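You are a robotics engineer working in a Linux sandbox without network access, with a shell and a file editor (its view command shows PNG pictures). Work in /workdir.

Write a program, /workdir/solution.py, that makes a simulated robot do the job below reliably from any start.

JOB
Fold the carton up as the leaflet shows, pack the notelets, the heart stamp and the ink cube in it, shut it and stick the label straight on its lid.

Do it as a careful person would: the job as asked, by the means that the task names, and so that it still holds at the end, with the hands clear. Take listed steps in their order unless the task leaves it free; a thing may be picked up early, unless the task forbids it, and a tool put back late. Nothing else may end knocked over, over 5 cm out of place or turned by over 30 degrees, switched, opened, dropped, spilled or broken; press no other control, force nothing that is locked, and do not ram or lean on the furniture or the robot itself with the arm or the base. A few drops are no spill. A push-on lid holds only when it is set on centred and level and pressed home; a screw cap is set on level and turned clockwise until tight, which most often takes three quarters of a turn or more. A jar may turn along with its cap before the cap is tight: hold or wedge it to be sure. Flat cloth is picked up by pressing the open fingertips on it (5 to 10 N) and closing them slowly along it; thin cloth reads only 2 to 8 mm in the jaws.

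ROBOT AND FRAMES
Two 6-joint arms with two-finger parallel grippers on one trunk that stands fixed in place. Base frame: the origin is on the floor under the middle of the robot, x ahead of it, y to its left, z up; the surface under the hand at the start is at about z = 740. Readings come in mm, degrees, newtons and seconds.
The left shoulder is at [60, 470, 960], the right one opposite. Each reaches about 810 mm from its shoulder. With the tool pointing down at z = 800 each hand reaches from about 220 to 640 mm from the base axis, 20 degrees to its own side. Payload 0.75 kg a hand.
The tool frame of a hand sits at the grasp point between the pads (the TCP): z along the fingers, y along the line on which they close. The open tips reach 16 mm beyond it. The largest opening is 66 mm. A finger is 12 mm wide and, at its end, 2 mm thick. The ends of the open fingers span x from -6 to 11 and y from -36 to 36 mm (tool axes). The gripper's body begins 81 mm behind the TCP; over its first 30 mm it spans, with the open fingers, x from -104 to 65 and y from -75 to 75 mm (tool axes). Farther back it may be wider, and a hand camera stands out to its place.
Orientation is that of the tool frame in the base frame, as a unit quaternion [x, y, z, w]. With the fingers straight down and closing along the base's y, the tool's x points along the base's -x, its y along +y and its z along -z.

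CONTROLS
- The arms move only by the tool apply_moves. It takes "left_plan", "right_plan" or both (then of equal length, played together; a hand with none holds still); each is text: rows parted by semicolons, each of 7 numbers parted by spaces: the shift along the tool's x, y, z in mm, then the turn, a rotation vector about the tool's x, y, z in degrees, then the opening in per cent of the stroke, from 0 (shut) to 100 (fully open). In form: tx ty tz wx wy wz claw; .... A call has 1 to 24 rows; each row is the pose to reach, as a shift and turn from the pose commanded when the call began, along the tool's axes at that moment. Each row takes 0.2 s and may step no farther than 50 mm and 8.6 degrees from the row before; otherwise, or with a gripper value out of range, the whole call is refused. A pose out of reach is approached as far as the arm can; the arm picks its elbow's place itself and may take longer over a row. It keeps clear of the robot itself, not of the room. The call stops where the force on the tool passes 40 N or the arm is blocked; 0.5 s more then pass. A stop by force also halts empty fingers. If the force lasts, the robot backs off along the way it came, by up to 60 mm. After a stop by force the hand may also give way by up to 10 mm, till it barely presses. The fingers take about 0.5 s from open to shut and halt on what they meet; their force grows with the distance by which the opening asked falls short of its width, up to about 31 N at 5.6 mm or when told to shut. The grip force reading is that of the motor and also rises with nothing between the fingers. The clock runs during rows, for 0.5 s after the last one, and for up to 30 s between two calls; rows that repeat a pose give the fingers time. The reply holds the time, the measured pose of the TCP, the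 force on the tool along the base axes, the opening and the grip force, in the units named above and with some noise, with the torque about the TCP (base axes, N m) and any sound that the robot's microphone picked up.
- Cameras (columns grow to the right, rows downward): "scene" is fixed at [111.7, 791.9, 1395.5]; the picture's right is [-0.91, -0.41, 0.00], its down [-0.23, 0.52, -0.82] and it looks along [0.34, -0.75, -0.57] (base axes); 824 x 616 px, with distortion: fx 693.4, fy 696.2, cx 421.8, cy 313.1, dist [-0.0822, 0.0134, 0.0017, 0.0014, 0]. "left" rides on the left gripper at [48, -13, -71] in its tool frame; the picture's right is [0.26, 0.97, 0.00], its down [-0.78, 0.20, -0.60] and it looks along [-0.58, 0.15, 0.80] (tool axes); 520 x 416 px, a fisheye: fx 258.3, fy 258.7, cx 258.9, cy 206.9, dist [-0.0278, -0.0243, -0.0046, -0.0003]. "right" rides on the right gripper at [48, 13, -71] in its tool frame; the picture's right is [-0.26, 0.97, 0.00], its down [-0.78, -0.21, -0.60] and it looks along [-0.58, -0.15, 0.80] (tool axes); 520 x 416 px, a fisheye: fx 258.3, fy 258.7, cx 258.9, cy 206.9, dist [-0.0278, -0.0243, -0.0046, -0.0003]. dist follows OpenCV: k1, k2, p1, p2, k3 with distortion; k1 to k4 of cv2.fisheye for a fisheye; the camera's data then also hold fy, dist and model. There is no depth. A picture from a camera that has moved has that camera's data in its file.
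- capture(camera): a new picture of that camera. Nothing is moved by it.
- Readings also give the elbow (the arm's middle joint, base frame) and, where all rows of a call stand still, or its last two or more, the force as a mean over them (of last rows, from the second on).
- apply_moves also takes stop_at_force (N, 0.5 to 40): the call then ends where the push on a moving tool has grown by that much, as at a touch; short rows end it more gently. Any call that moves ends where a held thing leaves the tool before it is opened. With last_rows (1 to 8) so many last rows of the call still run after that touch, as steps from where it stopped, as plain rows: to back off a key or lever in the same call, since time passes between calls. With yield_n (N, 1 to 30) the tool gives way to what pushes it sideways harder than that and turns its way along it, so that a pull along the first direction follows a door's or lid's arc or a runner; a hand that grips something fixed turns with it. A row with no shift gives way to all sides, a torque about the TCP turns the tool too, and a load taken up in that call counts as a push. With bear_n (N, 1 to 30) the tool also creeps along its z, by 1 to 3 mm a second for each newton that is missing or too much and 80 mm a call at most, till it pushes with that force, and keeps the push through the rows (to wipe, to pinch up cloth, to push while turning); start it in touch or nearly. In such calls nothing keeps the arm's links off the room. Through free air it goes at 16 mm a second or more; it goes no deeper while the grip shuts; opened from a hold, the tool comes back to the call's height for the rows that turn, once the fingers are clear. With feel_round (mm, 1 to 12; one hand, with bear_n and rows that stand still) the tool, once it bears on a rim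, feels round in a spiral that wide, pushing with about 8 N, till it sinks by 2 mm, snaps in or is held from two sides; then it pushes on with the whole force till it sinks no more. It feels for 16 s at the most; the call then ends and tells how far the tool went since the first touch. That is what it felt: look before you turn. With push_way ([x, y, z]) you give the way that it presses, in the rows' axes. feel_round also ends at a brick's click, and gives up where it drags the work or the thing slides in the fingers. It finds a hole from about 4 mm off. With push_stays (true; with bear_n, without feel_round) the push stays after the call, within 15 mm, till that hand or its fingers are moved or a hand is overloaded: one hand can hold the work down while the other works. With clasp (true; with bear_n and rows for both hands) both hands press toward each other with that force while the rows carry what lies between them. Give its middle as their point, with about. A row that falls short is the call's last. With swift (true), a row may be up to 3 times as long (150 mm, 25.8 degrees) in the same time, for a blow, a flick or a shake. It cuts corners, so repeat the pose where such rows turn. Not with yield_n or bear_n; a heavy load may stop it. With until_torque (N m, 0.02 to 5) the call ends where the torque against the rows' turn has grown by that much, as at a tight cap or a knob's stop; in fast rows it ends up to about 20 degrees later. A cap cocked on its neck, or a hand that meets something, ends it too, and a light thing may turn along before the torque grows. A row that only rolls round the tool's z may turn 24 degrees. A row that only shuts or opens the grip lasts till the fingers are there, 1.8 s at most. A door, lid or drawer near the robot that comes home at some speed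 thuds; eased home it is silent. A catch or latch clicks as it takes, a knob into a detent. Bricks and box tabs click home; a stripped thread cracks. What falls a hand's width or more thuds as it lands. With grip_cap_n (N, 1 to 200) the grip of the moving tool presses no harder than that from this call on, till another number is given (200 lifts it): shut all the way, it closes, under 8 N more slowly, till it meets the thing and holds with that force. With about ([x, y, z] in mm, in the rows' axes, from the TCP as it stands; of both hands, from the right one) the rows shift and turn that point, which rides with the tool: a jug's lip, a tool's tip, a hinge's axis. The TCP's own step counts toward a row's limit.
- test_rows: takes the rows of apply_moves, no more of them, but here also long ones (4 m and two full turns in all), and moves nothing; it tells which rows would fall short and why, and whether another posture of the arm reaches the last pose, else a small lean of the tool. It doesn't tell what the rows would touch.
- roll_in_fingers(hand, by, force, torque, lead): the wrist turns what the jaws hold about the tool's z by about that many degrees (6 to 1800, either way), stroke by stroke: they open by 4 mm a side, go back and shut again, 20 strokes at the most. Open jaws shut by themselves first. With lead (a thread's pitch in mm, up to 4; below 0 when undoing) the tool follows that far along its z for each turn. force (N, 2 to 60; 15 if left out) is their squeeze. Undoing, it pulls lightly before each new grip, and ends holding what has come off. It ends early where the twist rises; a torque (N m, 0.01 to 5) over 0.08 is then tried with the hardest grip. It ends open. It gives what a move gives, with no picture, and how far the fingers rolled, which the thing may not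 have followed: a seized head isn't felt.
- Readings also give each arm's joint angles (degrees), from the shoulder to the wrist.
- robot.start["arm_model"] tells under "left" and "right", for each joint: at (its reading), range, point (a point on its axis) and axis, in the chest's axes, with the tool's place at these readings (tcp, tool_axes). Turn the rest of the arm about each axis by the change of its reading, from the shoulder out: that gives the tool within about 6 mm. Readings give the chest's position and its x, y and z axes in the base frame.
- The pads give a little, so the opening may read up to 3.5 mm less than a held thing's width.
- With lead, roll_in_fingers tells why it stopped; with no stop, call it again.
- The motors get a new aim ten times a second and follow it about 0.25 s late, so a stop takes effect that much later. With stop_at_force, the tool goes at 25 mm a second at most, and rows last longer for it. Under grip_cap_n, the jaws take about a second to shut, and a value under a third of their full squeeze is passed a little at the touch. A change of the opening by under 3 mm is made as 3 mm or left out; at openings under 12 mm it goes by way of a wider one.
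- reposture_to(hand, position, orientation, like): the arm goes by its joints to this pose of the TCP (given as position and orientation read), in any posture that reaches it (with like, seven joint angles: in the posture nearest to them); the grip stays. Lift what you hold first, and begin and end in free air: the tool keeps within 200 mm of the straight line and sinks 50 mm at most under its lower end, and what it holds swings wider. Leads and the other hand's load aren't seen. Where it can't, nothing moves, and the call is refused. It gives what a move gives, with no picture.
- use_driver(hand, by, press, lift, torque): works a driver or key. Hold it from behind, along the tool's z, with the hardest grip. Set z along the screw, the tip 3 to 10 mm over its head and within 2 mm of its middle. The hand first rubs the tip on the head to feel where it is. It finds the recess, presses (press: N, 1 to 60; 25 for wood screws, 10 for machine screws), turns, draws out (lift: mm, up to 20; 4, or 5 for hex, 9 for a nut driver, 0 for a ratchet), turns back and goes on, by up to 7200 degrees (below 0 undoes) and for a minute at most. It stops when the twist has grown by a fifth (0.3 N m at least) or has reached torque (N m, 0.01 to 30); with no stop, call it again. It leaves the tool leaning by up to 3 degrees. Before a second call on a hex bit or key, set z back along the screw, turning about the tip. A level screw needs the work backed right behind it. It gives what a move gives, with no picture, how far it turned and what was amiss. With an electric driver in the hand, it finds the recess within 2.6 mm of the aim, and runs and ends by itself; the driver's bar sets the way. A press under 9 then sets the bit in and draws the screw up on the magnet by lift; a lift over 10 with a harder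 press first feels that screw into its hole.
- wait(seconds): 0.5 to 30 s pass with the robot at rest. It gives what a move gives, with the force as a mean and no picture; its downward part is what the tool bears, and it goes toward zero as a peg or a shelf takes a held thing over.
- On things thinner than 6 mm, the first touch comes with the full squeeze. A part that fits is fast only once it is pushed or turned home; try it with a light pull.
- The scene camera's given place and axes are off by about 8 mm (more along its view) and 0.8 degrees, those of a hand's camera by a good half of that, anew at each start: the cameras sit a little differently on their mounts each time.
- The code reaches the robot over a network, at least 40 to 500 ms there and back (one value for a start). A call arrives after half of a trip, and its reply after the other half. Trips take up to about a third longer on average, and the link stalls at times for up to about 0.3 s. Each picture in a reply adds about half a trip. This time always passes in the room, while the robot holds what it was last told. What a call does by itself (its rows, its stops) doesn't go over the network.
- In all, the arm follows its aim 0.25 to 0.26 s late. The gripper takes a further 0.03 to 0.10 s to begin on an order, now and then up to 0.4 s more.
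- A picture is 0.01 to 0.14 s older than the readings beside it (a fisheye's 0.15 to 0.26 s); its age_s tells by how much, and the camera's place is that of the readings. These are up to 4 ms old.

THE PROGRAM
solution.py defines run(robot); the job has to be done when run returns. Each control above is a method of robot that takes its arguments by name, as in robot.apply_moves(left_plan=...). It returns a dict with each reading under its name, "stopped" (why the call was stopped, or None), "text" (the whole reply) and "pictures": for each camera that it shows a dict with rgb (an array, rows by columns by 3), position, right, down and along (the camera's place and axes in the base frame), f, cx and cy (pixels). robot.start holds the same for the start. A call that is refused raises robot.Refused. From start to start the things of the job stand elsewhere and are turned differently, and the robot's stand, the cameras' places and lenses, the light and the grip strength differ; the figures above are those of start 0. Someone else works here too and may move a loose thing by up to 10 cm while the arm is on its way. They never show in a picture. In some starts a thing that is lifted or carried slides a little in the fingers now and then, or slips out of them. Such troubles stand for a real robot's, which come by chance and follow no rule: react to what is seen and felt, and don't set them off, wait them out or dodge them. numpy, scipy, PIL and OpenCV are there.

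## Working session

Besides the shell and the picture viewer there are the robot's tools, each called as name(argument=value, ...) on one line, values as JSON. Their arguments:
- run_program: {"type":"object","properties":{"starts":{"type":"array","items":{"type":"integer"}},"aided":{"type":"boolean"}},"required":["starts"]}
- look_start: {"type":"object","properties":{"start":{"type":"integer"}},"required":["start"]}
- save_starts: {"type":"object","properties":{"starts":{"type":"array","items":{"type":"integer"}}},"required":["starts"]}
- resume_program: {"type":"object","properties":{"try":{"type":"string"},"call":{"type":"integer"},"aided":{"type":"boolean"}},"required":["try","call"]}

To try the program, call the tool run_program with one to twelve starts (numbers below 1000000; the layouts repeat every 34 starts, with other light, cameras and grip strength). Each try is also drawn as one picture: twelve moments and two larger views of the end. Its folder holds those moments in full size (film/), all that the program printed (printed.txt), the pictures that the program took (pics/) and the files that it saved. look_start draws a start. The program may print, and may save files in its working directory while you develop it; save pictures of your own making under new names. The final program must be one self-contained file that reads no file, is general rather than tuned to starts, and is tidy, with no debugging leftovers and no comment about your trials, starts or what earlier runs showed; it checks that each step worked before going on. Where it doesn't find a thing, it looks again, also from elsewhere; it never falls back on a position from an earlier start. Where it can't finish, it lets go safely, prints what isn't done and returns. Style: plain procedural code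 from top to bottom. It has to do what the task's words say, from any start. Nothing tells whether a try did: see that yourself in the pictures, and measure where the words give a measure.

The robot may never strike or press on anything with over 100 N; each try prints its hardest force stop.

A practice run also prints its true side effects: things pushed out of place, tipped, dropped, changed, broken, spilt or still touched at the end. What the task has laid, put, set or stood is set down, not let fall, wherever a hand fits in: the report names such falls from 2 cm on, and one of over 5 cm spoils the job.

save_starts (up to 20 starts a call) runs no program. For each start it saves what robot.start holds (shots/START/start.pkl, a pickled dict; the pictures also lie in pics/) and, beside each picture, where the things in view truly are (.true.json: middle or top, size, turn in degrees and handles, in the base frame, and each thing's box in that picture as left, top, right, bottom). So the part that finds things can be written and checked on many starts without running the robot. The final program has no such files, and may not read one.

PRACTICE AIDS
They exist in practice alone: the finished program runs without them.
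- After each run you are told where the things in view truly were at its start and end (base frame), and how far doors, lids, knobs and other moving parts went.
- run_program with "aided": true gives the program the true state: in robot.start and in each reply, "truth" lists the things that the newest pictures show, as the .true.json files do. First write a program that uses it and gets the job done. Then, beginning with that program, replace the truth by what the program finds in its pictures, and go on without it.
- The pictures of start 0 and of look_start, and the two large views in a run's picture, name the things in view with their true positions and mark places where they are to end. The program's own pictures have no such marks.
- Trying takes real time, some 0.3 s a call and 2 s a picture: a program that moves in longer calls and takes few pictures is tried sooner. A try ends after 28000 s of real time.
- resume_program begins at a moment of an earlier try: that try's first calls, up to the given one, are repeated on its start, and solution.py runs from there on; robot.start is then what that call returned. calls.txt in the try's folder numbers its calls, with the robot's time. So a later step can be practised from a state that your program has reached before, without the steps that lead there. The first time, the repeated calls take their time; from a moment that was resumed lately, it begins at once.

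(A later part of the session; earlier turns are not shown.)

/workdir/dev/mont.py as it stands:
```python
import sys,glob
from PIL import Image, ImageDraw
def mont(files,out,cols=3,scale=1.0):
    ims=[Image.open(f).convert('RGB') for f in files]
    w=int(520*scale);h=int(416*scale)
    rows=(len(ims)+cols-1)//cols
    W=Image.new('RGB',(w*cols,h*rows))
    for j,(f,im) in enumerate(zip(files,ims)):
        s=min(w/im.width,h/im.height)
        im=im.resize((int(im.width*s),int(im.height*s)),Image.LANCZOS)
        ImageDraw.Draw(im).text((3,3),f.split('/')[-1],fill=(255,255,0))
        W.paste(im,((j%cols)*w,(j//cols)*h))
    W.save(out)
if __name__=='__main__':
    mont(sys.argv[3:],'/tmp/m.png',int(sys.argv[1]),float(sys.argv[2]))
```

```bash
cd /workdir/f; sed -n 400,740p g.py; cat lg b allmock off.py t7.py t8.py t16.py
```

```text
    go(h, back(pose, 0, 40)[:2], step=15, rest=0)


def still_held(h, name):
    if opening(h) < SIZE[name][0] - 8 or S['reply'][h + '_grip_force'] < 5:
        del S['load'][h]
        raise Failed('the %s has slipped out of the fingers' % name)


def pack(name, h='right'):
    release()
    visit(OTHER[h], parked(OTHER[h]))
    if h not in S['load']:
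        take(h, name)
    still_held(h, name)
    style, size = S['load'][h][1], SIZE[name]
    carry(h, lambda: put_path(name, style))
    still_held(h, name)
    pose = put_pose(name, style)
    go(h, back(pose, 62)[:2])
    settle(h, 1, 3)
    pose = (pose[0] - slid(h, name, style),) + pose[1:]
    go(h, back(pose, 50)[:2], pose[:2], step=12)
    still_held(h, name)
    go(h, pose, rest=2, grip_cap_n=200)
    del S['load'][h]
    go(h, back(pose, 65), step=15, rest=0)
    middle = at(*slot_of(name), 0, np.eye(3), point=np.zeros(3))[0][:2]
    spot, likeness = find_top(look(h), name, TABLE + CARD + size[2], middle - 45, middle + 45)
    if likeness < 0.65 or np.linalg.norm(spot[:2] - middle) > 15:
        raise Failed('the %s does not lie in its place in the carton' % name)
    S['packed'].append(name)


def slid(h, name, style):
    """How far the thing in the fingers sits to the side of where it was gripped."""
    p, R = now(h)
    top = p + R @ PADS + [0, 0, SIZE[name][2] - 12]
    spot, likeness = find_top(look(h), name, top[2], top[:2] - 40, top[:2] + 40)
    shift = np.r_[spot[:2] - top[:2], 0]
    return shift - R[:, 1] * (shift @ R[:, 1]) if likeness > 0.65 and np.linalg.norm(shift) < 16 else np.zeros(3)


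def pack_cubes():
    cubes = [name for name in ('heart stamp', 'ink cube') if name not in S['packed']]
    shoulder = S['model']['right']['point'][1]
    return sorted(cubes, key=lambda name: -np.linalg.norm(S['things'][name][0] - shoulder))


# ---------------------------------------------------------------- shutting the lid

RAISED = 15    # the lid's angle while its tuck flap is folded under
TUCKED = 128   # far enough for the tuck flap to pass the front wall, with spring left in it to hold the lid


def lid_way(angle):
    return np.array([np.sin(np.radians(angle)), -np.cos(np.radians(angle))])


def fork(h, mark):
    """The rear fingertip on the lid's outer face, near its end. A mark is the lid's angle, the lean and the opening."""
    lid, lean, width = mark
    v, z = np.array([46, 51.75]) - 89.5 * lid_way(lid) + 27 * lid_way(max(lid, lean)) + 0.8 * lid_way(max(lid, lean) + 90)
    return finger_at(SIDE[h] * 15, v, z, rot('x', lean) @ tilt(SIDE[h] * 12, 0, own(h)), [0, 1, 0], width)


def vee(h, mark):
    """One fingertip on the lid and one on the tuck flap, each at a fixed distance from their crease. A mark is the two angles."""
    lid, tuck = mark
    d = 27 * lid_way(lid) + 0.8 * lid_way(lid + 90) - 26 * lid_way(lid + tuck - 180) - 0.8 * lid_way(lid + tuck - 270)
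    return fork(h, (lid, np.degrees(np.arctan2(d[1], d[0])), np.linalg.norm(d)))


def width_for(h, tuck):
    """The opening that gives the tuck flap this angle, with the fingertips where they have come to lie on the card."""
    R = frame(S['place'])[1].T @ now(h)[1]
    rear, front = [local(h, pad(R, [0, way, 0], opening(h) - 1.6))[1:] - [46, 51.75] for way in (1, -1)]
    a, b = 89.5 - np.linalg.norm(rear), np.linalg.norm(front - 89.5 * unit(rear))
    return np.sqrt(a * a + b * b + 2 * a * b * np.cos(np.radians(tuck))) + 1.6


def shut_paths(h):
    """The way to the lid, on to the tuck flap, the fold that takes it under, the way down into the carton, off the flap, and the last push."""
    lid = min(S['angles']['lid'], -14)
    p, R, grip = fork(h, (lid, 2, 66))
    start = (p + frame(S['place'])[1] @ [0, 9, 0], R, grip)
    return [[back(start, 0, 65), start],
            sweep(fork, h, [(lid, 2, 66), (-12, 0, 66), (RAISED, -14, 66), (RAISED, -41, 66)], 6.5) + [vee(h, (RAISED, 56))] * 2,
            sweep(vee, h, [(RAISED, 56), (RAISED, 110)], 7), sweep(vee, h, [(RAISED, TUCKED), (72, TUCKED)], 4.5),
            sweep(fork, h, [(72, 45, 26), (73, 20, 34), (74, 0, 44), (74, 0, 58)], 7), sweep(fork, h, [(74, 0, 58), (91, 0, 58)], 3.2)]


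def fold_under(h, path):
    """Squeeze the tuck flap toward the lid while pushing down, so that the two do not slip out of the fingers."""
    for force in (3, 6, 9):
        bear = {h: ([0, 0, -force], TIP)}
        follow({h: path}, push=bear)
        for _ in range(3):
            if 18 < width_for(h, TUCKED - 4) < opening(h):
                follow({h: [opened(vee(h, (RAISED, TUCKED)), min(width_for(h, TUCKED), opening(h) - 3) - 0.5)]}, push=bear, rest=2)
        if opening(h) < width_for(h, TUCKED - 8):
            follow({h: [vee(h, (RAISED, TUCKED))[:2] + (S['grip'][h],)]}, push={h: ([0, 0, -2], TIP)})
            return
        follow({h: [opened(path[0], 60)] * 3})
    raise Failed('the tuck flap slips out of the fingers')


def shut_lid():
    """Fold the tuck flap under between the fingers, lead it in behind the front wall and press the lid down."""
    if S['angles']['lid'] < 15:
        S['unsure'] = {'lid': (-55, 15)}
        h = prepare(HANDS, lambda h: [sum(shut_paths(h), [])[::2]], on_side)
        observe(h)
        behind, upright, under, down, out, home = shut_paths(h)
        S['unsure'], bear = {'lid': (-55, 92)}, {h: ([0, 0, -3], TIP)}
        travel(h, behind[0])
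        go(h, behind[1], step=18, rest=0)
        follow({h: upright}, rest=0)
        fold_under(h, under)
        S['angles'].update(lid=RAISED, tuck=TUCKED)
        release()
        follow({h: [pose[:2] + (S['grip'][h],) for pose in down]}, push=bear, rest=0)
        follow({h: out}, push=bear, rest=0)
        follow({h: home}, push={h: ([0, 0, -6], TIP)}, rest=2)
        wait(6)
        S['angles'].update(lid=90, tuck=90)
        press(h, [0, 0, 2])
        follow({h: [back(now(h), 0, z) + (S['grip'][h],) for z in (5, 12, 30, 60)]}, rest=0)
        observe(h)
    if S['angles']['lid'] < 80:
        raise Failed('the lid does not stay shut')
    S['angles'].update(lid=90, tuck=90)


# ---------------------------------------------------------------- the label

LID_TOP, LABEL_SPOT, HANGS = 50.5, (20, 0), 58   # the label stands out of the fingers by HANGS
LABEL_STYLES = list(product((55, 62), (0, -12, 12, -24, 24, -32), (180, 0)))


def jaw(site, mark):
    """The lower fingertip at a mark (along the label, up, opening). A site is an origin, the label's axes and a style: slope, slant, camera side."""
    (origin, M, (slope, slant, side)), (along, up, width) = site, mark
    R = M @ rot('x', 90 - slope) @ rot('y', -slant) @ tilt(0, 0, side)
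    return origin + M @ [0, along, up] - R @ pad(R, -M[:, 1], width), R, width / 0.66


def feeder_site(style):
    centre, M, _ = S['things']['label']
    return centre - 35 * M[:, 1], M, style


def lid_site(style, aside=0):
    origin, M = frame(S['place'])
    return origin + M @ [LABEL_SPOT[0] + aside, LABEL_SPOT[1] + 35, LID_TOP], M, style


def lay_pose(site, mark):
    """The label's far end at the site while the fingers sink; a mark is the slope of the label's chord and the length that stands out."""
    chord = mark[1] * (1 - np.radians(min(site[2][0] - mark[0], 42)) ** 2 / 10)
    return jaw(site, (-chord * np.cos(np.radians(mark[0])), chord * np.sin(np.radians(mark[0])), 0))


def free_pose(site, hangs, up, width):
    """The upper finger presses the label's near end on, so that the lower one can open away from its glue."""
    along = 25 - 0.945 * hangs - width * np.sin(np.radians(98))
    return jaw(site[:2] + ((98,) + site[2][1:],), (along, up - width * np.cos(np.radians(98)), width))


def lay_path(style):
    site = lid_site(style)
    return [back(lay_pose(site, (style[0], HANGS)), 0, 40), lay_pose(site, (7, HANGS)), free_pose(site, HANGS, 0, 24), free_pose(site, HANGS, 30, 44)]


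def peel_cost(h, style):
    path = [jaw(feeder_site(style), mark) for mark in [(-8, 35, 30), (-6, -7, 30), (10, 3, 0), (32, 80, 0)]]
    balls = np.vstack([hand_at(h, pose) for pose in path])
    gaps = np.min([box_gap(balls[:, :3], *thing) for key, thing in S['things'].items() if key not in ('label', 'feeder')], 0) - balls[:, 3]
    ease = min(joint_ease([(h, path)], S['place'][None])[0], gaps.min() - 4)
    return price(ease) + abs(style[1]) / 12 + (style[0] - 55) / 7


def peel_label(h):
    """Take the label by the end that hangs over the feeder's edge and peel it off."""
    view_thing(h, 'label')
    costs = {style: peel_cost(h, style) for style in LABEL_STYLES}
    style = arrange(costs, lambda style: [(h, lay_path(style))], costs.get)
    travel(h, jaw(feeder_site(style), (-8, 35, 30)))
    if spot_again(h, 'label') > 12:
        raise Failed('the label has been moved')
    site = feeder_site(style)
    go(h, jaw(site, (-8, 20, 30)), jaw(site, (-6, -7, 30)), step=15)
    settle(h, 0.8, 3)
    go(h, jaw(site, (4.5, -7, 30)), jaw(site, (10, 3, 30)), step=4)
    follow({h: sweep(jaw, site, [(10, 3, 30), (14, 8, 0)], 4.5)}, rest=3, grip_cap_n=200)
    go(h, *[jaw(site, mark) for mark in [(17, 20, 0), (27, 42, 0), (35, 65, 0), (30, 90, 0)]], step=6)
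    del S['things']['label']
    S['load'][h] = 'label', style, jaw(site, (10, 3, 0))


def label_in_hand(h, style):
    """Show the held label to the other hand; returns the style that lays it straight, the fingers' place across it and its free length."""
    travel(h, jaw((np.array([350, 50, TABLE + 175]), rot('z', 180), (60, style[1] / 2, style[2])), (0, 0, 0)))
    visit(OTHER[h], over(350, -60, 130, tilt(22, 0, 0)))
    p, R = now(h)
    M = R @ (rot('y', -style[1]) @ tilt(0, 0, style[2])).T @ rot('x', -90)
    pic = look(OTHER[h])
    pic['pose'] = M.T @ (pic['pose'][0] - p - R @ TIP), M.T @ pic['pose'][1]
    spot, likeness = find_top(pic, 'peeled label', 0, (-55, -30), (55, 80))
    turn = (spot[3] + 180) % 360 - 180
    if likeness < 0.52 or abs(turn) > 30:
        return None
    aside, along, _ = -rot('z', -turn) @ spot[:3]
    if abs(turn) < 2 and np.hypot(aside, 35 - along - HANGS) < 7:
        return style, 0, HANGS
    return (style[0], style[1] + turn, style[2]), aside, 35 - along


def stick_label(h='left'):
    watcher = OTHER[h]
    if h not in S['load']:
        peel_label(h)
    stand_aside(watcher)
    held = label_in_hand(h, S['load'][h][1])
    if held is None and any(spot_thing(look(k), 'label') for k in HANDS):
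        del S['load'][h]
        raise Failed('the label has stayed on the feeder')
    style, aside, hangs = held or (S['load'][h][1], 0, HANGS)
    carry(h, lambda: lay_path(style))
    stand_aside(watcher)
    site = lid_site(style, aside)
    first = lay_pose(site, (style[0], hangs))
    go(h, back(first, 0, 28), back(first, 0, 13), step=8)
    settle(h, 1.2, 2)
    del S['load'][h]
    go(h, back(first, 0, 4), step=3, rest=0)
    follow({h: sweep(lay_pose, site, [(style[0] + 4, hangs), (7, hangs)], 3.5)})
    follow({h: [jaw(site, (-0.945 * hangs, 6.5, width)) for width in (5, 12, 18, 24)]})
    go(h, free_pose(site, hangs, 3, 24), rest=0, turn=5)
    pushing = {h: ([0, 0, -8], pad(aim(h)[1], site[1][:, 1], 24))}
    follow({h: [free_pose(site, hangs, 0, width) for width in (24, 24, 24, 24, 28, 32, 36, 40, 44)]}, push=pushing, rest=2)
    go(h, free_pose(site, hangs, 8, 44), step=4, rest=0)
    go(h, free_pose(site, hangs, 40, 44), step=10, rest=0)


def on_label(v, up, width, side):
    return at(LABEL_SPOT[0], LABEL_SPOT[1] + v, LID_TOP - 1.6 + 0.04 * v + up, tilt(0, -8, side), width / 0.66)


def smooth_label():
    """Press the label on all over and check how it lies."""
    h, side = arrange(list(product(HANDS, (-90, 90))), lambda way: [(way[0], [on_label(v, 0, 38, way[1]) for v in (28, -28)])])
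    observe(OTHER[h])
    travel(h, on_label(28, 30, 13, side))
    for width, v in product((13, 38), (28, 14, 0, -14, -28)):
        go(h, back(aim(h), 0, 10), back(aim(h), 0, 11), on_label(v, 11, width, side), on_label(v, 2, width, side), step=15, rest=0)
        follow({h: [on_label(v, 0, width, side)] * 3}, push={h: ([0, 0, -6], TIP)}, rest=0)
    go(h, on_label(-28, 8, 38, side), on_label(-28, 70, 66, side), rest=0)
    observe(h, front_view)
    origin, M = frame(S['place'])
    spot, likeness = find_top(look(h), 'peeled label', TABLE + LID_TOP, origin[:2] - 110, origin[:2] + 110)
    if likeness < 0.7:
        raise Failed('the label is not seen on the lid')
    turn = (spot[3] - S['place'][2] + 180) % 360 - 180
    if abs(turn) > 5:
        print('The label sits %.0f degrees askew.' % abs(turn))


# ---------------------------------------------------------------- the job

def back_off():
    """Open the hands that carry nothing and draw both clear of the carton."""
    for h in HANDS:
        if h not in S['holds'] and now(h)[0][2] < TABLE + 210:
            press(h, [0, 0, 0])
            pose = now(h) + (S['grip'][h] if h in S['load'] else min(100, opening(h) / 0.66 + 30),)
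            follow({h: [pose] * 3})
            for away in (back(pose, 35, 15), back(pose, 0, 40)):
                if posture(h, *away[:2]) is not None:
                    go(h, away, step=12, rest=0)
                    break
    release()


def insist(step, *arguments):
    """Do a step; after a mishap, back off, look again and begin it anew."""
    for attempt in range(5):
        try:
            if attempt:
                back_off()
                if step is not survey:
                    observe('right' if 'left' in S['load'] else 'left')
            step(*arguments)
            S['unsure'] = {}
            return
        except (Failed, S['robot'].Refused) as trouble:
            print('Trouble:', trouble)
    raise Failed('five attempts have failed')


def withdraw():
    """Put back what a hand still carries and take both hands clear."""
    for h, (_, _, pose) in list(S['load'].items()):
        travel(h, back(pose, 0, 45))
        go(h, pose[:2], step=12)
        del S['load'][h]
        go(h, opened(pose, 66), back(opened(pose, 66), 0, 60), rest=2)
    back_off()
    for h in HANDS:
        visit(h, view_pose(h, ASIDE))


def pack_cube():
    pack(S['load']['right'][0] if S['load'] else pack_cubes()[0])


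def run(robot):
    begin(robot)
    steps = [('finding the things', survey)]
    steps += [('raising the %s wall' % wall, raise_wall, wall) for wall in ('back', 'front')]
    steps += [('setting the back wall upright', set_back_wall), ('setting the front wall upright', set_front_wall)]
    steps += [('folding in the %s %s ear' % key, fold_flap, '%s %s ear' % key) for key in product(HANDS, ('front', 'back'))]
    steps += [('raising the %s side' % h, raise_side, h) for h in ('right', 'left')]
    steps += [('rolling in the %s side' % h, roll_side, h) for h in ('left', 'right')]
    steps += [('folding the ' + name, fold_flap, name) for name in ('right wing', 'left wing', 'tuck')]
    steps += [('packing the notelets', pack, 'notelets'), ('packing the first cube', pack_cube), ('packing the second cube', pack_cube)]
    steps += [('shutting the lid', shut_lid), ('sticking the label on', stick_label), ('pressing the label down', smooth_label)]
    try:
        while steps:
            insist(*steps[0][1:])
            del steps[0]
    except Failed:
        print('Not done:', '; '.join(step[0] for step in steps))
    try:
        withdraw()
    except (Failed, robot.Refused) as trouble:
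        print('The hands could not be taken clear:', trouble)
#!/bin/bash
# lg RUN FROM TO : compact log
awk -v a=$2 -v b=$3 '{n=$1; gsub(/[^0-9]/,"",n)} $1 ~ /^[0-9]+$/ {cur=$1+0} cur>=a && cur<=b' /workdir/runs/$1/log.txt | sed "s/[][']//g" | sed -E 's/ (rt|ri|ro|rfe|rbe|lfe|lbe|lt|lo|fr|ba|lw|rw)=(8[3-9]|9[0-5])//g; s/  +/ /g' | grep -v "look, look\|NOTE [0-9]* stopped in" | cut -c1-220
cd /workdir/f; cat a.py b.py c.py d.py e.py g.py dbg.py > ../solution.py; echo "$1" >> ../solution.py; python3 -m pyflakes ../solution.py 2>/dev/null | head; python3 -c "exec(open('/workdir/solution.py').read())"
cd /workdir/f; for n in ${@:-$(seq 0 33)}; do echo $n; done | xargs -P2 -I{} sh -c 'OMP_NUM_THREADS=1 OPENBLAS_NUM_THREADS=1 python3 ../dev/mock.py {} > /tmp/mock_{}.txt 2>&1'
python3 - ${@:-$(seq 0 33)} <<'P'
import sys,re
for n in sys.argv[1:]:
    L=open(f'/tmp/mock_{n}.txt').read().splitlines();out=[];k=0
    for l in L:
        if l.startswith('#'):
            k=int(l.split()[0][1:])+1;c=int(re.search(r'cost (\S+)',l)[1].replace('inf','999'))
            if c>5 and k<16 or c>5 and k==20: out.append('#%d:%d'%(k-1,c))
        elif 'TRAVEL' in l: out.append('#%d T%s'%(k,re.sub('[a-z]{4,} ?','',l[10:]).replace(' ','/')))
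        elif 'Trouble' in l and (not out or l[9:40] not in out[-1]): out.append('#%d %s'%(k,l[9:90]))
        elif 'Error' in l or 'could not' in l: out.append(l)
    print(n,'drags',sum('drag ' in l for l in L),L[-1].split('time')[-1],' '.join(out)[:400])
P
import pickle,glob,time,sys
exec(''.join(open('/workdir/f/'+f).read() for f in ('a.py','b.py','c.py','d.py')))
np.set_printoptions(precision=1,suppress=True,linewidth=220)
def draw(pic,place,angles,k=2):
    im=cv2.resize(pic['rgb'][...,::-1],None,fx=k,fy=k,interpolation=cv2.INTER_CUBIC)
    i,P,px,n,off,st=find_edges(pic,place,angles,3,np.ones(len(NAMES),bool))
    for p,o,s in zip(px,off,st): cv2.circle(im,tuple(int(round(v)) for v in (p+.5)*k-.5),1,(0,255,0) if s>.5 and abs(o)<2 else (255,0,0),-1)
    return im
def sheet(ims,cols):
    ims=list(ims)+[ims[0]*0]*(-len(ims)%cols)
    cv2.imwrite('/tmp/m.png',np.vstack([np.hstack(ims[i:i+cols]) for i in range(0,len(ims),cols)]))
STARTS=[26,22,31,8,3,13,30,18,5,21,7,19]
def load(n,run='063'):
    d=pickle.load(open(f'/workdir/runs/{run}_start{n}/survey.pkl','rb'));S.update(d['S']);P={}
    for p in d['pics']:
        p['pose']=camera_pose(p['hand'],p['q']);P[p['hand'][0]+p['tag']]=shade(p)
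    return P,d['truth']
exec(open('off.py').read())
from PIL import Image
def loadtrk(run,n):
    d=pickle.load(open(f'/workdir/runs/{run}/trk_{n}.pkl','rb'))
    calls=[l for l in open(f'/workdir/runs/{run}/calls.txt')]
    import json
    best=None
    for f in sorted(glob.glob(f'/workdir/runs/{run}/pics/*_%s.json'%d['pic']['hand'])):
        j=json.load(open(f))
        e=np.linalg.norm(np.array(j['position'])-d['pic']['position'])
        if best is None or e<best[0]: best=(e,f)
    d['pic']['rgb']=np.array(Image.open(best[1][:-4]+'png').convert('RGB'))
    d['file']=best[1]
    shade(d['pic']);return d
if __name__=='__main__':
    d=loadtrk(sys.argv[1],sys.argv[2]);print(d['file'],d['unsure'],d['fit'][0],d['fit'][2],{k:round(v) for k,v in d['fit'][1].items() if abs(v)>3})
    print({t['name']:t['now'] for t in d['truth'] if 'now' in t and abs(t['now'])>2})
    tr={**d['angles'],**eval(sys.argv[3])} if len(sys.argv)>3 else d['angles']
    sheet([draw(d['pic'],*d['fit'][:2]),draw(d['pic'],d['fit'][0],tr)],2)
exec(open('off.py').read());exec(open('e.py').read());exec(open('g.py').read())
def loadmark(run,k):
    st=pickle.load(open(f'/workdir/runs/{run}/mark_{k}.pkl','rb'));S.update(st);S['holds']={h:globals()[f] for h,f in S['holds'].items()}
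def jpath(h,path):
    q=postures(h,*path[0][:2])[0]
    for p,R,g in path:
        q2,miss=next_joints(h,p,R,q+S['offset'][h]);q2-=S['offset'][h];print(q2,'miss %.1f'%miss,'step %.0f'%abs(q2-q).max(),postures(h,p,R)[0]);q=q2
if __name__=='__main__':
    loadmark('066_start45',5);print(S['model']['left']['range'].T,S['offset'],S['place'])
    grip,marks=flap_plan('left','left front ear')
    jpath('left',sweep(clamped,grip,marks[:-1],7))
exec(open("t8.py").read().rsplit("if __name__",1)[0])
from PIL import Image
for n,f,lo,hi in [(804,'864_right',(-55,-30),(55,80)),(852,'913_left',None,None)]:
    d=pickle.load(open(f'/workdir/runs/074_start65/top_{n}_lab.pkl','rb'));pic=d['pic'];pic['rgb']=np.array(Image.open(f'/workdir/runs/074_start65/pics/{f}.png').convert('RGB'))
    a=d['args'];print(d['r'],find_top(pic,'peeled label',a[1],lo or a[2],hi or a[3]))
```

```bash
cd /workdir/runs; for r in 79 81 94; do echo == $r; grep -n "top label\|no label\|spot label\|Trouble" 076_start$r/log.txt | tail -12 | cut -c1-200; ls 076_start$r/pics | tail -8 | tr '\n' ' '; done
```

```text
== 79
729:   top label [379.5 381.5 815.5 236.8] 0.93 [672] true {'centre': [378.0, 384.0, 815.0], 'yaw': -123.0, 'tilt': 0}
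730:   spot label 0.93 e[ 1.5 -2.5  0.2]
733:   top label [379.1 382.  815.5 237. ] 0.55 [675] true {'centre': [378.0, 384.0, 815.0], 'yaw': -123.0, 'tilt': 0}
734:   no label 0.55 [675]
735:Trouble: the label is not where it was
744:   top label [379.6 380.7 815.5 236.9] 0.92 [684] true {'centre': [378.0, 384.0, 815.0], 'yaw': -123.0, 'tilt': 0}
745:   spot label 0.92 e[ 1.6 -3.3  0.2]
748:   top label [379.6 381.7 815.5 236.9] 0.93 [687] true {'centre': [378.0, 384.0, 815.0], 'yaw': -123.0, 'tilt': 0}
749:   spot label 0.93 e[ 1.6 -2.3  0.2]
752:   top label [379.3 382.1 815.5 236.9] 0.55 [690] true {'centre': [378.0, 384.0, 815.0], 'yaw': -123.0, 'tilt': 0}
753:   no label 0.55 [690]
754:Trouble: the label is not where it was
738_left.json 738_left.png 742_left.json 742_left.png 745_left.json 745_left.png 748_left.json 748_left.png == 81
778:   top label [340.4 421.  815.5 240. ] 0.88 [718] true {'centre': [346.0, 416.0, 815.0], 'yaw': -120.0, 'tilt': 0}
779:   spot label 0.88 e[-5.6  5.   0.2]
782:   top label [339.2 420.9 815.5 240.1] 0.61 [721] true {'centre': [346.0, 416.0, 815.0], 'yaw': -120.0, 'tilt': 0}
783:   no label 0.61 [721]
784:Trouble: the label is not where it was
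793:   top label [341.3 419.9 815.5 240.2] 0.87 [730] true {'centre': [346.0, 416.0, 815.0], 'yaw': -120.0, 'tilt': 0}
794:   spot label 0.87 e[-4.7  3.9  0.2]
797:   top label [340.4 420.9 815.5 240. ] 0.88 [733] true {'centre': [346.0, 416.0, 815.0], 'yaw': -120.0, 'tilt': 0}
798:   spot label 0.88 e[-5.6  4.9  0.2]
801:   top label [339.3 420.9 815.5 240.1] 0.66 [736] true {'centre': [346.0, 416.0, 815.0], 'yaw': -120.0, 'tilt': 0}
802:   no label 0.66 [736]
803:Trouble: the label is not where it was
786_left.json 786_left.png 789_left.json 789_left.png 792_left.json 792_left.png 795_left.json 795_left.png == 94
754:   top label [485.6 394.5 815.5 267.5] 0.93 [696] true {'centre': [477.0, 402.0, 815.0], 'yaw': -92.0, 'tilt': 0}
755:   spot label 0.93 e[ 8.6 -7.5  0.2]
758:   top label [485.2 394.4 815.5 267.2] 0.71 [699] true {'centre': [477.0, 402.0, 815.0], 'yaw': -92.0, 'tilt': 0}
759:   no label 0.71 [699]
760:Trouble: the label is not where it was
769:   top label [485.1 393.9 815.5 267.6] 0.89 [708] true {'centre': [477.0, 402.0, 815.0], 'yaw': -92.0, 'tilt': 0}
770:   spot label 0.89 e[ 8.1 -8.1  0.2]
773:   top label [485.9 394.4 815.5 267.4] 0.94 [711] true {'centre': [477.0, 402.0, 815.0], 'yaw': -92.0, 'tilt': 0}
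774:   spot label 0.94 e[ 8.9 -7.6  0.2]
777:   top label [485.3 394.6 815.5 267.5] 0.69 [714] true {'centre': [477.0, 402.0, 815.0], 'yaw': -92.0, 'tilt': 0}
778:   no label 0.69 [714]
779:Trouble: the label is not where it was
763_left.json 763_left.png 766_left.json 766_left.png 769_left.json 769_left.png 772_left.json 772_left.png 
```

```bash
cd /workdir/runs; cat 076_start76/printed.txt | cut -c1-200; echo; cat 076_start90/printed.txt | cut -c1-200
```

```text
#0 survey call 0 t 0
   cal [8] misfit 0.3 [304.4 -18.1 -61. ] e [-7.6 -0.9 -0.3]
   cal [14] misfit 0.5 [307.2 -18.4 -61. ] e [-4.8 -1.2 -0.3]
#1 raise_wall back call 48 t 90
   drag [307. -18. -61.] -> [368.  40. -61.] l:floor r:board cost 1
Trouble: the carton cannot be brought to a place with room for this
   drag [329.  -2. -69.] -> [368.  40. -69.] l:floor r:board cost 1
   drag [342.  12. -73.] -> [356.   8. -73.] l:floor r:board cost 182
   drag [350.  12. -76.] -> [344.  24. -76.] l:floor_across r:board cost 88
   drag [349.  13. -75.] -> [344.  24. -75.] l:floor_across r:board cost 83
   drag [348.  14. -75.] -> [344.  24. -75.] l:floor_across r:board cost 80
Trouble: the carton cannot be brought to a place with room for this
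   drag [346.  17. -75.] -> [368.  56. -75.] l:floor_across r:board cost 2
   drag [361.  41. -77.] -> [ 344.   56. -100.] l:outer r:outer cost 8
 [240] l q0.99 [346  53 -99] e[-4.3 -1.9 -0.5] ba 0/0 lbe 13/21
 [253] l q0.70 [ 346   53 -100] e[-5.  -1.6 -0.9] ba 55/55 lbe 9/nan
#2 raise_wall front call 253 t 483
   drag [ 346.   53. -100.] -> [ 440.   24. -100.] l:outer r:outer cost 5
#3 set_back_wall call 307 t 592
   drag [ 441.   25. -101.] -> [416.  40. -80.] l:outer r:outer cost 4
 [353] l q0.92 [418  43 -82] e[-5.2 -2.  -0.7] ba 91/91 li -33/nan lbe -36/nan rbe -9/-37
#4 set_front_wall call 353 t 664
#5 fold_flap left front ear call 366 t 686
#6 fold_flap left back ear call 381 t 724
#7 fold_flap right front ear call 395 t 758
#8 fold_flap right back ear call 419 t 808
   drag [424.  44. -80.] -> [ 356.   40. -100.] r:wall cost 5
#9 raise_side right call 456 t 880
   drag [ 354.   38. -100.] -> [320.  72. -90.] r:wall cost 4
 [520] r q0.93 [318  72 -91] e[-3.8 -2.4 -1.4] ro 44/nan ri 4/12
#10 raise_side left call 520 t 1003
   drag [318.  72. -91.] -> [ 344.   40. -120.] r:wall cost 4
 [558] l q0.84 [ 346   37 -120] e[-5.  -0.1 -0.7] lo -3/nan li 20/9 lw -1/25
#11 roll_side left call 570 t 1109
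   NOTE 579 stopped stopped in row 4 (left hand): the held thing left the tool; the commanded pose is now the measured one
   NOTE 579 stopped in row 4 (left hand) the held thing left the tool; the commanded pose is now the measured one
   NOTE 581 stopped stopped (left hand): the held thing left the tool; the commanded pose is now the measured one
   NOTE 581 stopped (left hand) the held thing left the tool; the commanded pose is now the measured one
   NOTE 584 stopped stopped in row 4 (left hand): the held thing left the tool; the commanded pose is now the measured one
   NOTE 584 stopped in row 4 (left hand) the held thing left the tool; the commanded pose is now the measured one
#12 roll_side right call 594 t 1146
   drag [ 344.   35. -119.] -> [404.  40. -80.] r:wall cost 4
 [621] r q0.95 [404  40 -81] e[-5.3 -1.9 -0.6] lfe 82/89 ro 43/nan ri 5/13
 [638] r q0.90 [403  41 -81] e[-5.1 -1.7 -0.1] lfe 82/89 ro 90/90 ri 63/85
#13 fold_flap right wing call 638 t 1230
   drag [403.  41. -81.] -> [368.  -8. -90.] l:side cost 4
#14 fold_flap left wing call 679 t 1324
 [702] l q0.79 [367 -14 -91] e[-6.1 -1.6 -0.5] li -17/-18 lw 32/85 rbe 82/89 rt 86/95
 [713] l q0.80 [367 -14 -91] e[-6.3 -1.3 -0.9] li -23/-25 lw 36/85 rbe 82/89 rt 86/95
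Trouble: the left wing does not stay folded
 [730] l q0.82 [367 -14 -91] e[-6.3 -2.1 -1.2] li -23/nan lbe 80/89 lw 37/85 rt 85/94
 [761] l q0.82 [367 -15 -92] e[-6.2 -1.7 -0.9] li -23/-25 lw 36/85 rt 84/94
Trouble: the left wing does not stay folded
 [778] l q0.82 [367 -14 -92] e[-6.6 -1.5 -1.1] li -22/nan lbe 80/89 lw 37/85 rt 84/93
 [798] l q0.80 [368 -15 -93] e[-6.5 -2.4 -0.7] li -22/-25 lw 37/84 rt 84/94
 [809] l q0.81 [368 -15 -93] e[-6.8 -1.8 -0.5] li -24/-27 lw 37/85 rt 83/94
Trouble: the left wing does not stay folded
end call 817 t 1662

#0 survey call 0 t 0
   cal [8] misfit 0.3 [242.8 -98.  -99.7] e [-2.8 -0.6 -0.2]
   cal [14] misfit 0.4 [244.3 -99.3 -99.8] e [-1.3 -1.9 -0.3]
#1 raise_wall back call 48 t 81
   drag [ 244.  -99. -100.] -> [ 332. -184.  -70.] l:outer r:outer cost 4
#2 raise_wall front call 115 t 209
   drag [ 330. -176.  -72.] -> [ 368. -184.  -60.] l:outer r:outer cost 4
 [153] r q0.93 [ 370 -185  -61] e[-2.7 -1.3 -0.1] fr 2/nan rfe 16/1
#3 set_back_wall call 191 t 361
   drag [ 374. -182.  -60.] -> [ 332. -120. -110.] l:outer r:outer cost 5
 [237] r q0.92 [ 338 -122 -104] e[-1.7 -2.8 -0.1] ba 91/90 li -32/nan lbe -9/-36 rbe -34/nan
#4 set_front_wall call 237 t 429
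   drag [ 338. -122. -104.] -> [ 380.  -72. -120.] l:outer r:outer cost 4
#5 fold_flap left front ear call 278 t 482
   drag [ 381.  -72. -119.] -> [ 428.  -24. -110.] l:wall cost 6
#6 fold_flap left back ear call 316 t 548
   drag [ 421.  -22. -110.] -> [ 392.  -56. -120.] l:wall cost 1
   drag [ 392.  -55. -120.] -> [296. -88. -90.] l:wall cost 12
#7 fold_flap right front ear call 368 t 643
   drag [293. -87. -90.] -> [ 344. -120.  -80.] l:wall cost 4
#8 fold_flap right back ear call 407 t 713
#9 raise_side right call 421 t 743
   drag [ 345. -117.  -80.] -> [332. -88. -60.] l:wall cost 4
 [486] r q0.82 [335 -82 -62] e[-0.4 -0.2 -1.5] ro 45/nan ri -0/12
#10 raise_side left call 486 t 857
   drag [335. -82. -62.] -> [ 332.  -40. -130.] l:wall cost 5
   NOTE 501 stopped stopped in row 2 (left hand): the held thing left the tool; the commanded pose is now the measured one
   NOTE 501 stopped in row 2 (left hand) the held thing left the tool; the commanded pose is now the measured one
   drag [ 296.  -65. -130.] -> [ 332.  -40. -130.] l:wall cost 7
   NOTE 529 right hand out of reach, approached as far as the arm can row 3 (row 3: the arm would meet the robot's body; short by 4.0 mm and 1.0 degrees)
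Trouble: a pose was out of reach
   NOTE 546 right hand out of reach, approached as far as the arm can row 3 (row 3: the arm would meet the robot's body; short by 6.0 mm and 1.0 degrees)
Trouble: a pose was out of reach
   drag [ 325.  -46. -130.] -> [ 332.  -40. -130.] l:wall cost 2
   NOTE 578 right hand out of reach, approached as far as the arm can row 4 (row 4: the arm would meet the robot's body; short by 3.0 mm and 1.0 degrees)
Trouble: a pose was out of reach
end call 578 t 1013
```

```bash
cd /workdir/runs; python3 ../dev/mont.py 3 1.0 076_start79/pics/745_left.png 076_start79/pics/748_left.png 076_start81/pics/792_left.png 076_start81/pics/795_left.png 076_start94/pics/769_left.png 076_start94/pics/772_left.png
```

```text
(no output)
```

View /tmp/m.png

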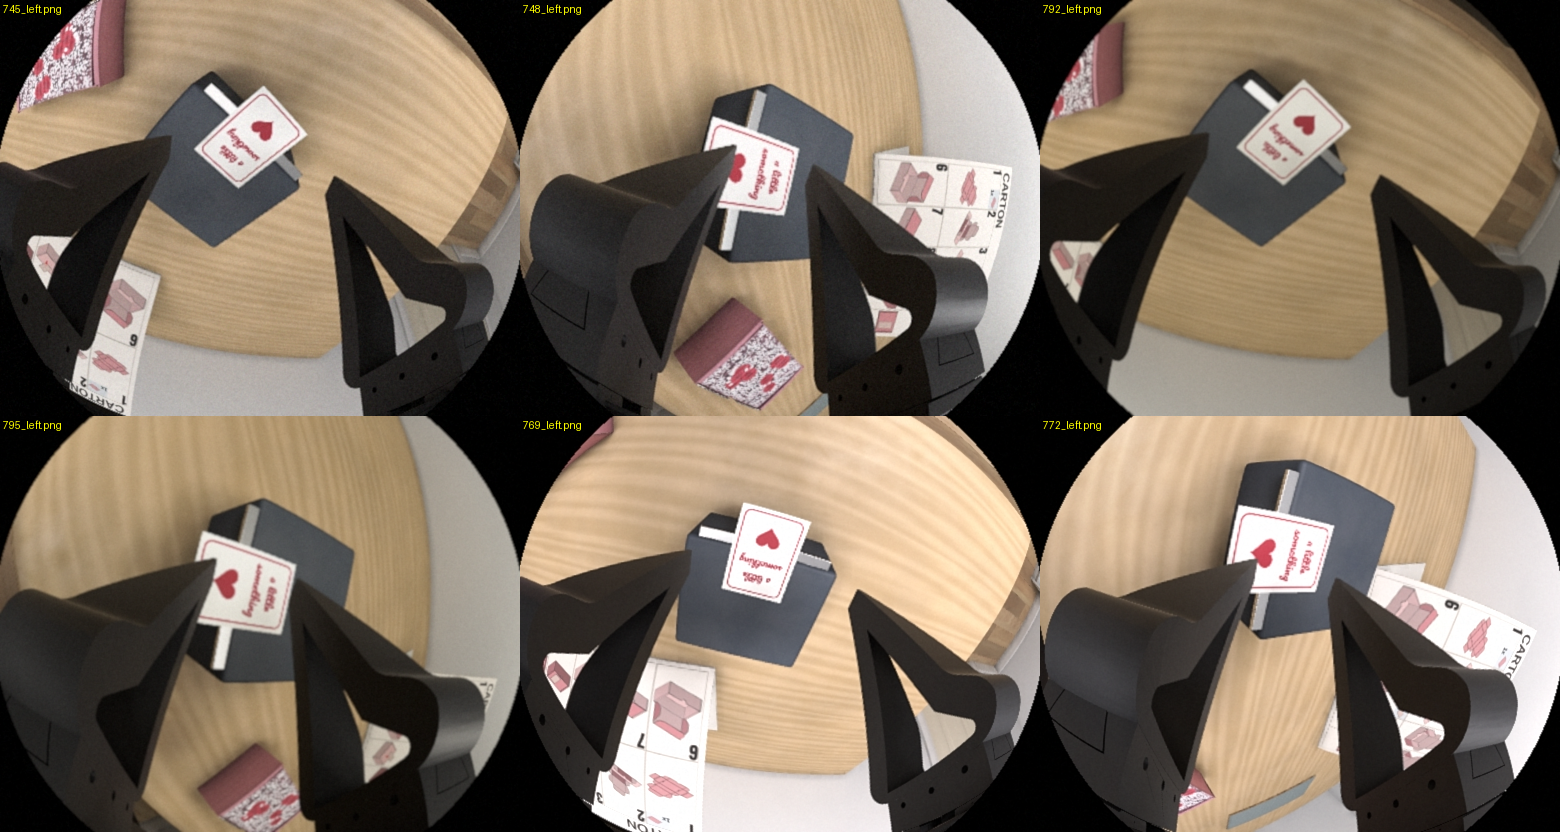

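```bash
cd /workdir/runs; cat 076_start73/printed.txt | cut -c1-160 | head -20; /workdir/f/lg 076_start73 128 185 | grep -v "visit, travel"
```

```text
#0 survey call 0 t 0
   cal [8] misfit 0.4 [313.8 -92.4 -59. ] e [ 0.8 -2.4 -0.9]
   cal [14] misfit 0.5 [314.2 -91.7 -58.8] e [ 1.2 -1.7 -0.7]
#1 raise_wall back call 48 t 83
   drag [314. -92. -59.] -> [308. -72. -80.] l:outer r:outer cost 7
#2 raise_wall front call 115 t 216
   drag [303. -73. -79.] -> [ 416. -120.  -70.] l:outer r:outer cost 4
 [153] r q0.94 [ 412 -117  -71] e[ 1.1 -2.8 -0.5] fr 0/-0 rfe 15/0
 [175] r q0.94 [ 411 -117  -71] e[ 0.9 -2.9 -0.5] fr 1/-0 rfe 16/1
 [197] r q0.94 [ 411 -116  -71] e[ 0.9 -2.7 -0.9] fr 0/-0 rfe 14/1
Trouble: the front wall does not stay up
 [233] r q0.94 [ 408 -115  -72] e[ 1.1 -2.9 -0.7] fr -0/-0 rfe 17/0
 [255] r q0.94 [ 408 -114  -72] e[ 1.2 -2.5 -0.7] fr -1/-0 rfe 15/0
 [277] r q0.93 [ 407 -114  -72] e[ 0.8 -2.7 -0.6] fr -1/-0 rfe 16/0
Trouble: the front wall does not stay up
 [313] r q0.94 [ 405 -113  -72] e[ 0.9 -2.9 -0.8] fr -1/-0 rfe 17/0
 [335] r q0.95 [ 405 -113  -72] e[ 0.9 -2.7 -0.4] fr -1/-0 rfe 16/0
 [357] r q0.94 [ 405 -113  -72] e[ 1.1 -2.7 -0.4] fr -1/-0 rfe 16/0
Trouble: the front wall does not stay up
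end call 367 t 752
 128 drag, touch, press l-113.4 0.2 1.3 e-2.2 -0.7 -2.6 w0.0 g17 f 1. -1. 8. r113. -0.8 3.8 e-0.1 0. 0. w0.0 g16 f2. 1. 7. rbe=9
 129 arrange, drag, drag l-48.8 84.1 -0.3 e-4.5 -0.5 -1.6 w0.0 g17 f-11. 9. 18. r187.5 121.8 4.3 e7.8 4.3 0.5 w0.0 g16 f-13. -2. 19. rbe=9
 130 drag, release, press l-117.7 0.4 -0.1 e0.2 0.1 0.2 w0.0 g18 f 0. -0. 2. r121.6 2.5 4.4 e8.5 3.4 0.6 w0.0 g16 f-13. -1. 19. rbe=9
 131 drag, drag, release l-119.8 1.2 55.5 e-2.1 0.8 -4.4 w0.0 g18 f 2. -0. -4. r121.6 2.8 4.5 e8.6 3.6 0.7 w0.0 g16 f-12. -1. 18. rbe=9
 132 drag, release, press l-119.8 1.2 55.9 e-2.1 0.8 -4. w0.0 g18 f 2. -2. -5. r121.6 3.1 5.1 e-0.1 0.4 0.6 w0.0 g16 f3. 1. 0. rbe=9
 133 drag, drag, release l-119.3 1.3 56.7 e-1.6 0.8 -3.2 w0.0 g17 f 2. -3. -5. r121.9 3. 64.5 e 0.4 -0.1 -0.7 w0.0 g16 f-0. 0. -6. rbe=9
 137 l q0.74 412 -118 -71 e-1.1 -3.5 -0.6 rw 1/-9
 138 prepare, touch, travel l-153. -1. 78.1 e-1.6 -1. 0.5 w65.5 g0 f 1. -1. 2. rw=-9
 140 r q0.82 414 -117 -70 e 1.2 -1.6 -0.4 rw 1/-9
 141 prepare, touch, go l-143. -0.6 13.9 e-0. -0.6 1.9 w65.5 g0 f-5. 5. 3. ba=50
 142 prepare, touch, go l-142.3 -0.4 5.1 e 0.7 -0.4 1.1 w65.5 g0 f-4. 6. 3. ba=50
 143 prepare, touch, press l-148.2 -2. 0.9 e-5.9 -1.6 -4.1 w65.7 g1 f 2. -4. 15. ba=50
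 145 r q0.76 413 -116 -71 e 1.6 -1.2 -0.8 fr 3/0 rfe -1/nan
 146 lift_edge, pinch, travel l-147. -1.9 0.9 e-6.1 -1.7 -4.1 w65.7 g1 f 2. -3. 16. r 86.2 -65.3 72.1 e-0.4 0.5 0.8 w65.9 g0 f 8. 7. -4. 
 147 lift_edge, pinch, go l-147. -1.9 0.9 e-6.1 -1.7 -4.1 w65.7 g0 f 3. -3. 17. r 85.8 -65.7 9.2 e-0.7 0.3 1. w65.9 g0 f2. 2. 3. 
 148 lift_edge, pinch, go l-147.1 -1.9 0.8 e-6.2 -1.7 -4.2 w65.7 g0 f 2. -4. 16. r 87.1 -68.6 2.1 e 0.6 -2.6 1. w65.9 g0 f-6. -4. 20. 
 149 lift_edge, pinch, press l-147.1 -1.9 0.8 e-6.2 -1.7 -4.2 w65.7 g0 f 2. -4. 17. r 87.2 -68.6 2.1 e 0.1 -0. -0. w65.8 g0 f 3. 2. 16. 
 150 raise_wall, lift_edge, pinch l-147.2 -1.9 0.8 e-6.3 -1.7 -4.2 w65.7 g0 f 2. -3. 17. r 90.9 -68.3 1.6 e 3.8 0.3 -0.5 w48.2 g11 f-0. -2. 14. 
 151 lift_edge, pinch, go l-147.5 -2.1 0.8 e-6.6 -1.9 -4.2 w65.7 g0 f 1. -3. 18. r 89.5 -68.9 81.4 e-1.4 -0.6 -0.2 w65.7 g0 f-0. 0. -6. 
 153 r q0.94 412 -117 -71 e 1.1 -2.8 -0.5 fr 0/-0 rfe 15/0
 154 raise_wall, travel l-148.6 -0.8 0.8 e-6.6 -1.9 -4.2 w65.7 g1 f 2. -3. 17. r110.1 -70.3 73.2 e1.2 1.5 1.6 w39.8 g0 f 7. 1. -5. 
 155 raise_wall, go l-148.6 -0.8 0.8 e-6.6 -1.9 -4.2 w65.7 g0 f 2. -4. 17. r106.9 -70.8 16.3 e1.3 1.2 0.3 w39.8 g0 f-5. -2. 5. 
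 156 raise_wall, go l-148.5 -0.8 1. e-6.6 -1.9 -4. w65.7 g1 f 2. -3. 17. r 69.6 -69.1 29.2 e0.8 1.9 1.3 w39.8 g0 f-2. -1. -6. 
 157 raise_wall, close_under l-148.7 -0.9 1. e-6.7 -1.9 -4. w65.7 g0 f 2. -3. 17. r 84.5 -68.2 18.3 e-0.2 2.8 1.5 w0.0 g15 f-2. -0. 1. 
 158 raise_wall l-148.7 -0.9 1. e-6.7 -1.9 -4. w65.7 g1 f 2. -3. 17. r 93.1 -41.5 25.9 e0.4 1.1 0.1 w0.0 g15 f 1. -0. -5. rbe=9
 159 raise_wall, overbend l-148.7 -0.9 1. e-6.7 -1.9 -4. w65.7 g0 f 2. -3. 16. r 93.8 -32.9 22.1 e 0.9 0.5 -0.3 w0.0 g15 f-9. -4. 3. rbe=9
 160 raise_wall, overbend, wait l-148.8 -0.9 1. e-6.8 -1.9 -4. w65.7 g1 f 3. -2. 18. r 93.8 -32.1 22.1 e 0.9 1.3 -0.3 w0.0 g15 f-7. -2. 2. rbe=9
 161 raise_wall, overbend l-148.8 -0.9 1. e-6.8 -1.9 -4. w65.7 g1 f 2. -3. 18. r 93.1 -47.8 26.5 e0.1 1.7 1. w0.0 g15 f 8. 4. -5. 
 162 overbend, let_go, go l-148.8 -1. 1. e-6.8 -2. -4. w65.7 g0 f 2. -4. 17. r 93.1 -48. 26.6 e0.1 1.5 1.1 w20.0 g0 f 6. 4. -6. 
 163 overbend, let_go, go l-148.8 -1. 1. e-6.8 -2. -4. w65.7 g1 f 2. -3. 18. r104.5 -55.3 75. e-1.4 0.9 1.7 w20.0 g0 f 7. 5. -5. 
 167 r q0.77 412 -115 -71 e 1.6 -1.3 -0.5 fr 2/-0 rfe -1/nan
 168 lift_edge, pinch, travel l-147.1 -1.8 1. e-6.9 -2. -4. w65.7 g1 f 3. -2. 18. r 86.2 -65.4 71.6 e-0.3 0.4 0.4 w65.7 g0 f2. 2. 3. 
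 169 lift_edge, pinch, go l-147.1 -1.8 1. e-6.9 -2. -4. w65.7 g1 f 3. -3. 18. r 86.3 -64.5 9.3 e-0.2 1.5 1.1 w65.7 g0 f2. 1. 3. 
 170 lift_edge, pinch, go l-147.1 -1.8 1. e-6.9 -2. -4. w65.7 g1 f 3. -4. 16. r 87.9 -68.1 2. e 1.4 -2.1 0.9 w65.8 g0 f-3. -3. 19. 
 171 lift_edge, pinch, press l-147.1 -1.8 1. e-6.9 -2. -4. w65.7 g0 f 3. -4. 16. r 88.1 -68.1 2. e 0.2 -0.1 -0. w65.5 g0 f 2. 1. 15. 
 172 raise_wall, lift_edge, pinch l-147.2 -1.7 1. e-7. -1.9 -4. w65.7 g0 f 2. -3. 18. r 91.4 -68. 1.7 e 3.5 0. -0.3 w47.0 g10 f-2. -3. 15. 
 173 lift_edge, pinch, go l-147.4 -1.9 1. e-7.2 -2.1 -4. w65.7 g0 f 2. -2. 18. r 90.1 -67.3 82.3 e-1.2 0.7 0.6 w65.8 g0 f-0. 0. -6. 
 175 r q0.94 411 -117 -71 e 0.9 -2.9 -0.5 fr 1/-0 rfe 16/1
 176 raise_wall, travel l-148.6 -0.7 1. e-7.3 -2. -4. w65.7 g1 f 1. -3. 19. r109.9 -69.8 72.9 e1. 2. 1.3 w39.8 g0 f 9. 2. -4. 
 177 raise_wall, go l-148.6 -0.7 1. e-7.3 -2. -4. w65.7 g0 f 2. -2. 18. r107. -69.6 16.6 e1.4 2.4 0.6 w39.8 g0 f-5. -3. 4. 
 178 raise_wall, go l-148.6 -0.7 1. e-7.3 -2. -4. w65.7 g0 f 2. -1. 18. r 69.6 -69.1 29. e0.7 1.9 1.1 w39.8 g0 f-1. 0. -6. 
 179 raise_wall, close_under l-148.6 -0.7 1. e-7.3 -2. -4. w65.7 g1 f 2. -3. 18. r 85.2 -67.9 18. e0.6 3.1 1.1 w0.0 g3 f-4. -1. 3. 
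 180 raise_wall l-148.6 -0.7 1. e-7.3 -2. -4. w65.7 g1 f 2. -2. 18. r 92.9 -40.7 25.9 e0.2 1.9 0.1 w0.0 g3 f-0. -0. -5. rbe=9
 181 raise_wall, overbend l-148.6 -0.7 1. e-7.3 -2. -4. w65.7 g0 f 2. -2. 18. r 93.4 -32.8 21.8 e 0.5 0.6 -0.7 w0.0 g2 f-10. -4. 3. rbe=9
 182 raise_wall, overbend, wait l-148.7 -0.7 1. e-7.4 -2. -4. w65.7 g0 f 2. -2. 18. r 93.6 -31.9 21.8 e 0.7 1.5 -0.7 w0.0 g3 f-8. -3. 4. rbe=9
 183 raise_wall, overbend l-148.7 -0.8 1. e-7.5 -2.1 -4. w65.7 g0 f 1. -1. 18. r 93. -48.2 26. e0. 1.3 0.5 w0.0 g3 f 7. 5. -5. 
 184 overbend, let_go, go l-148.7 -0.8 1. e-7.5 -2.1 -4. w65.7 g1 f 2. -2. 18. r 92.8 -47.8 26.5 e-0.2 1.7 1. w20.0 g0 f 8. 4. -5. 
 185 overbend, let_go, go l-148.7 -0.8 1. e-7.5 -2.1 -4. w65.7 g0 f 3. -3. 19. r106. -54.4 74.6 e0.1 1.8 1.3 w20.0 g0 f 7. 4. -4. 
```

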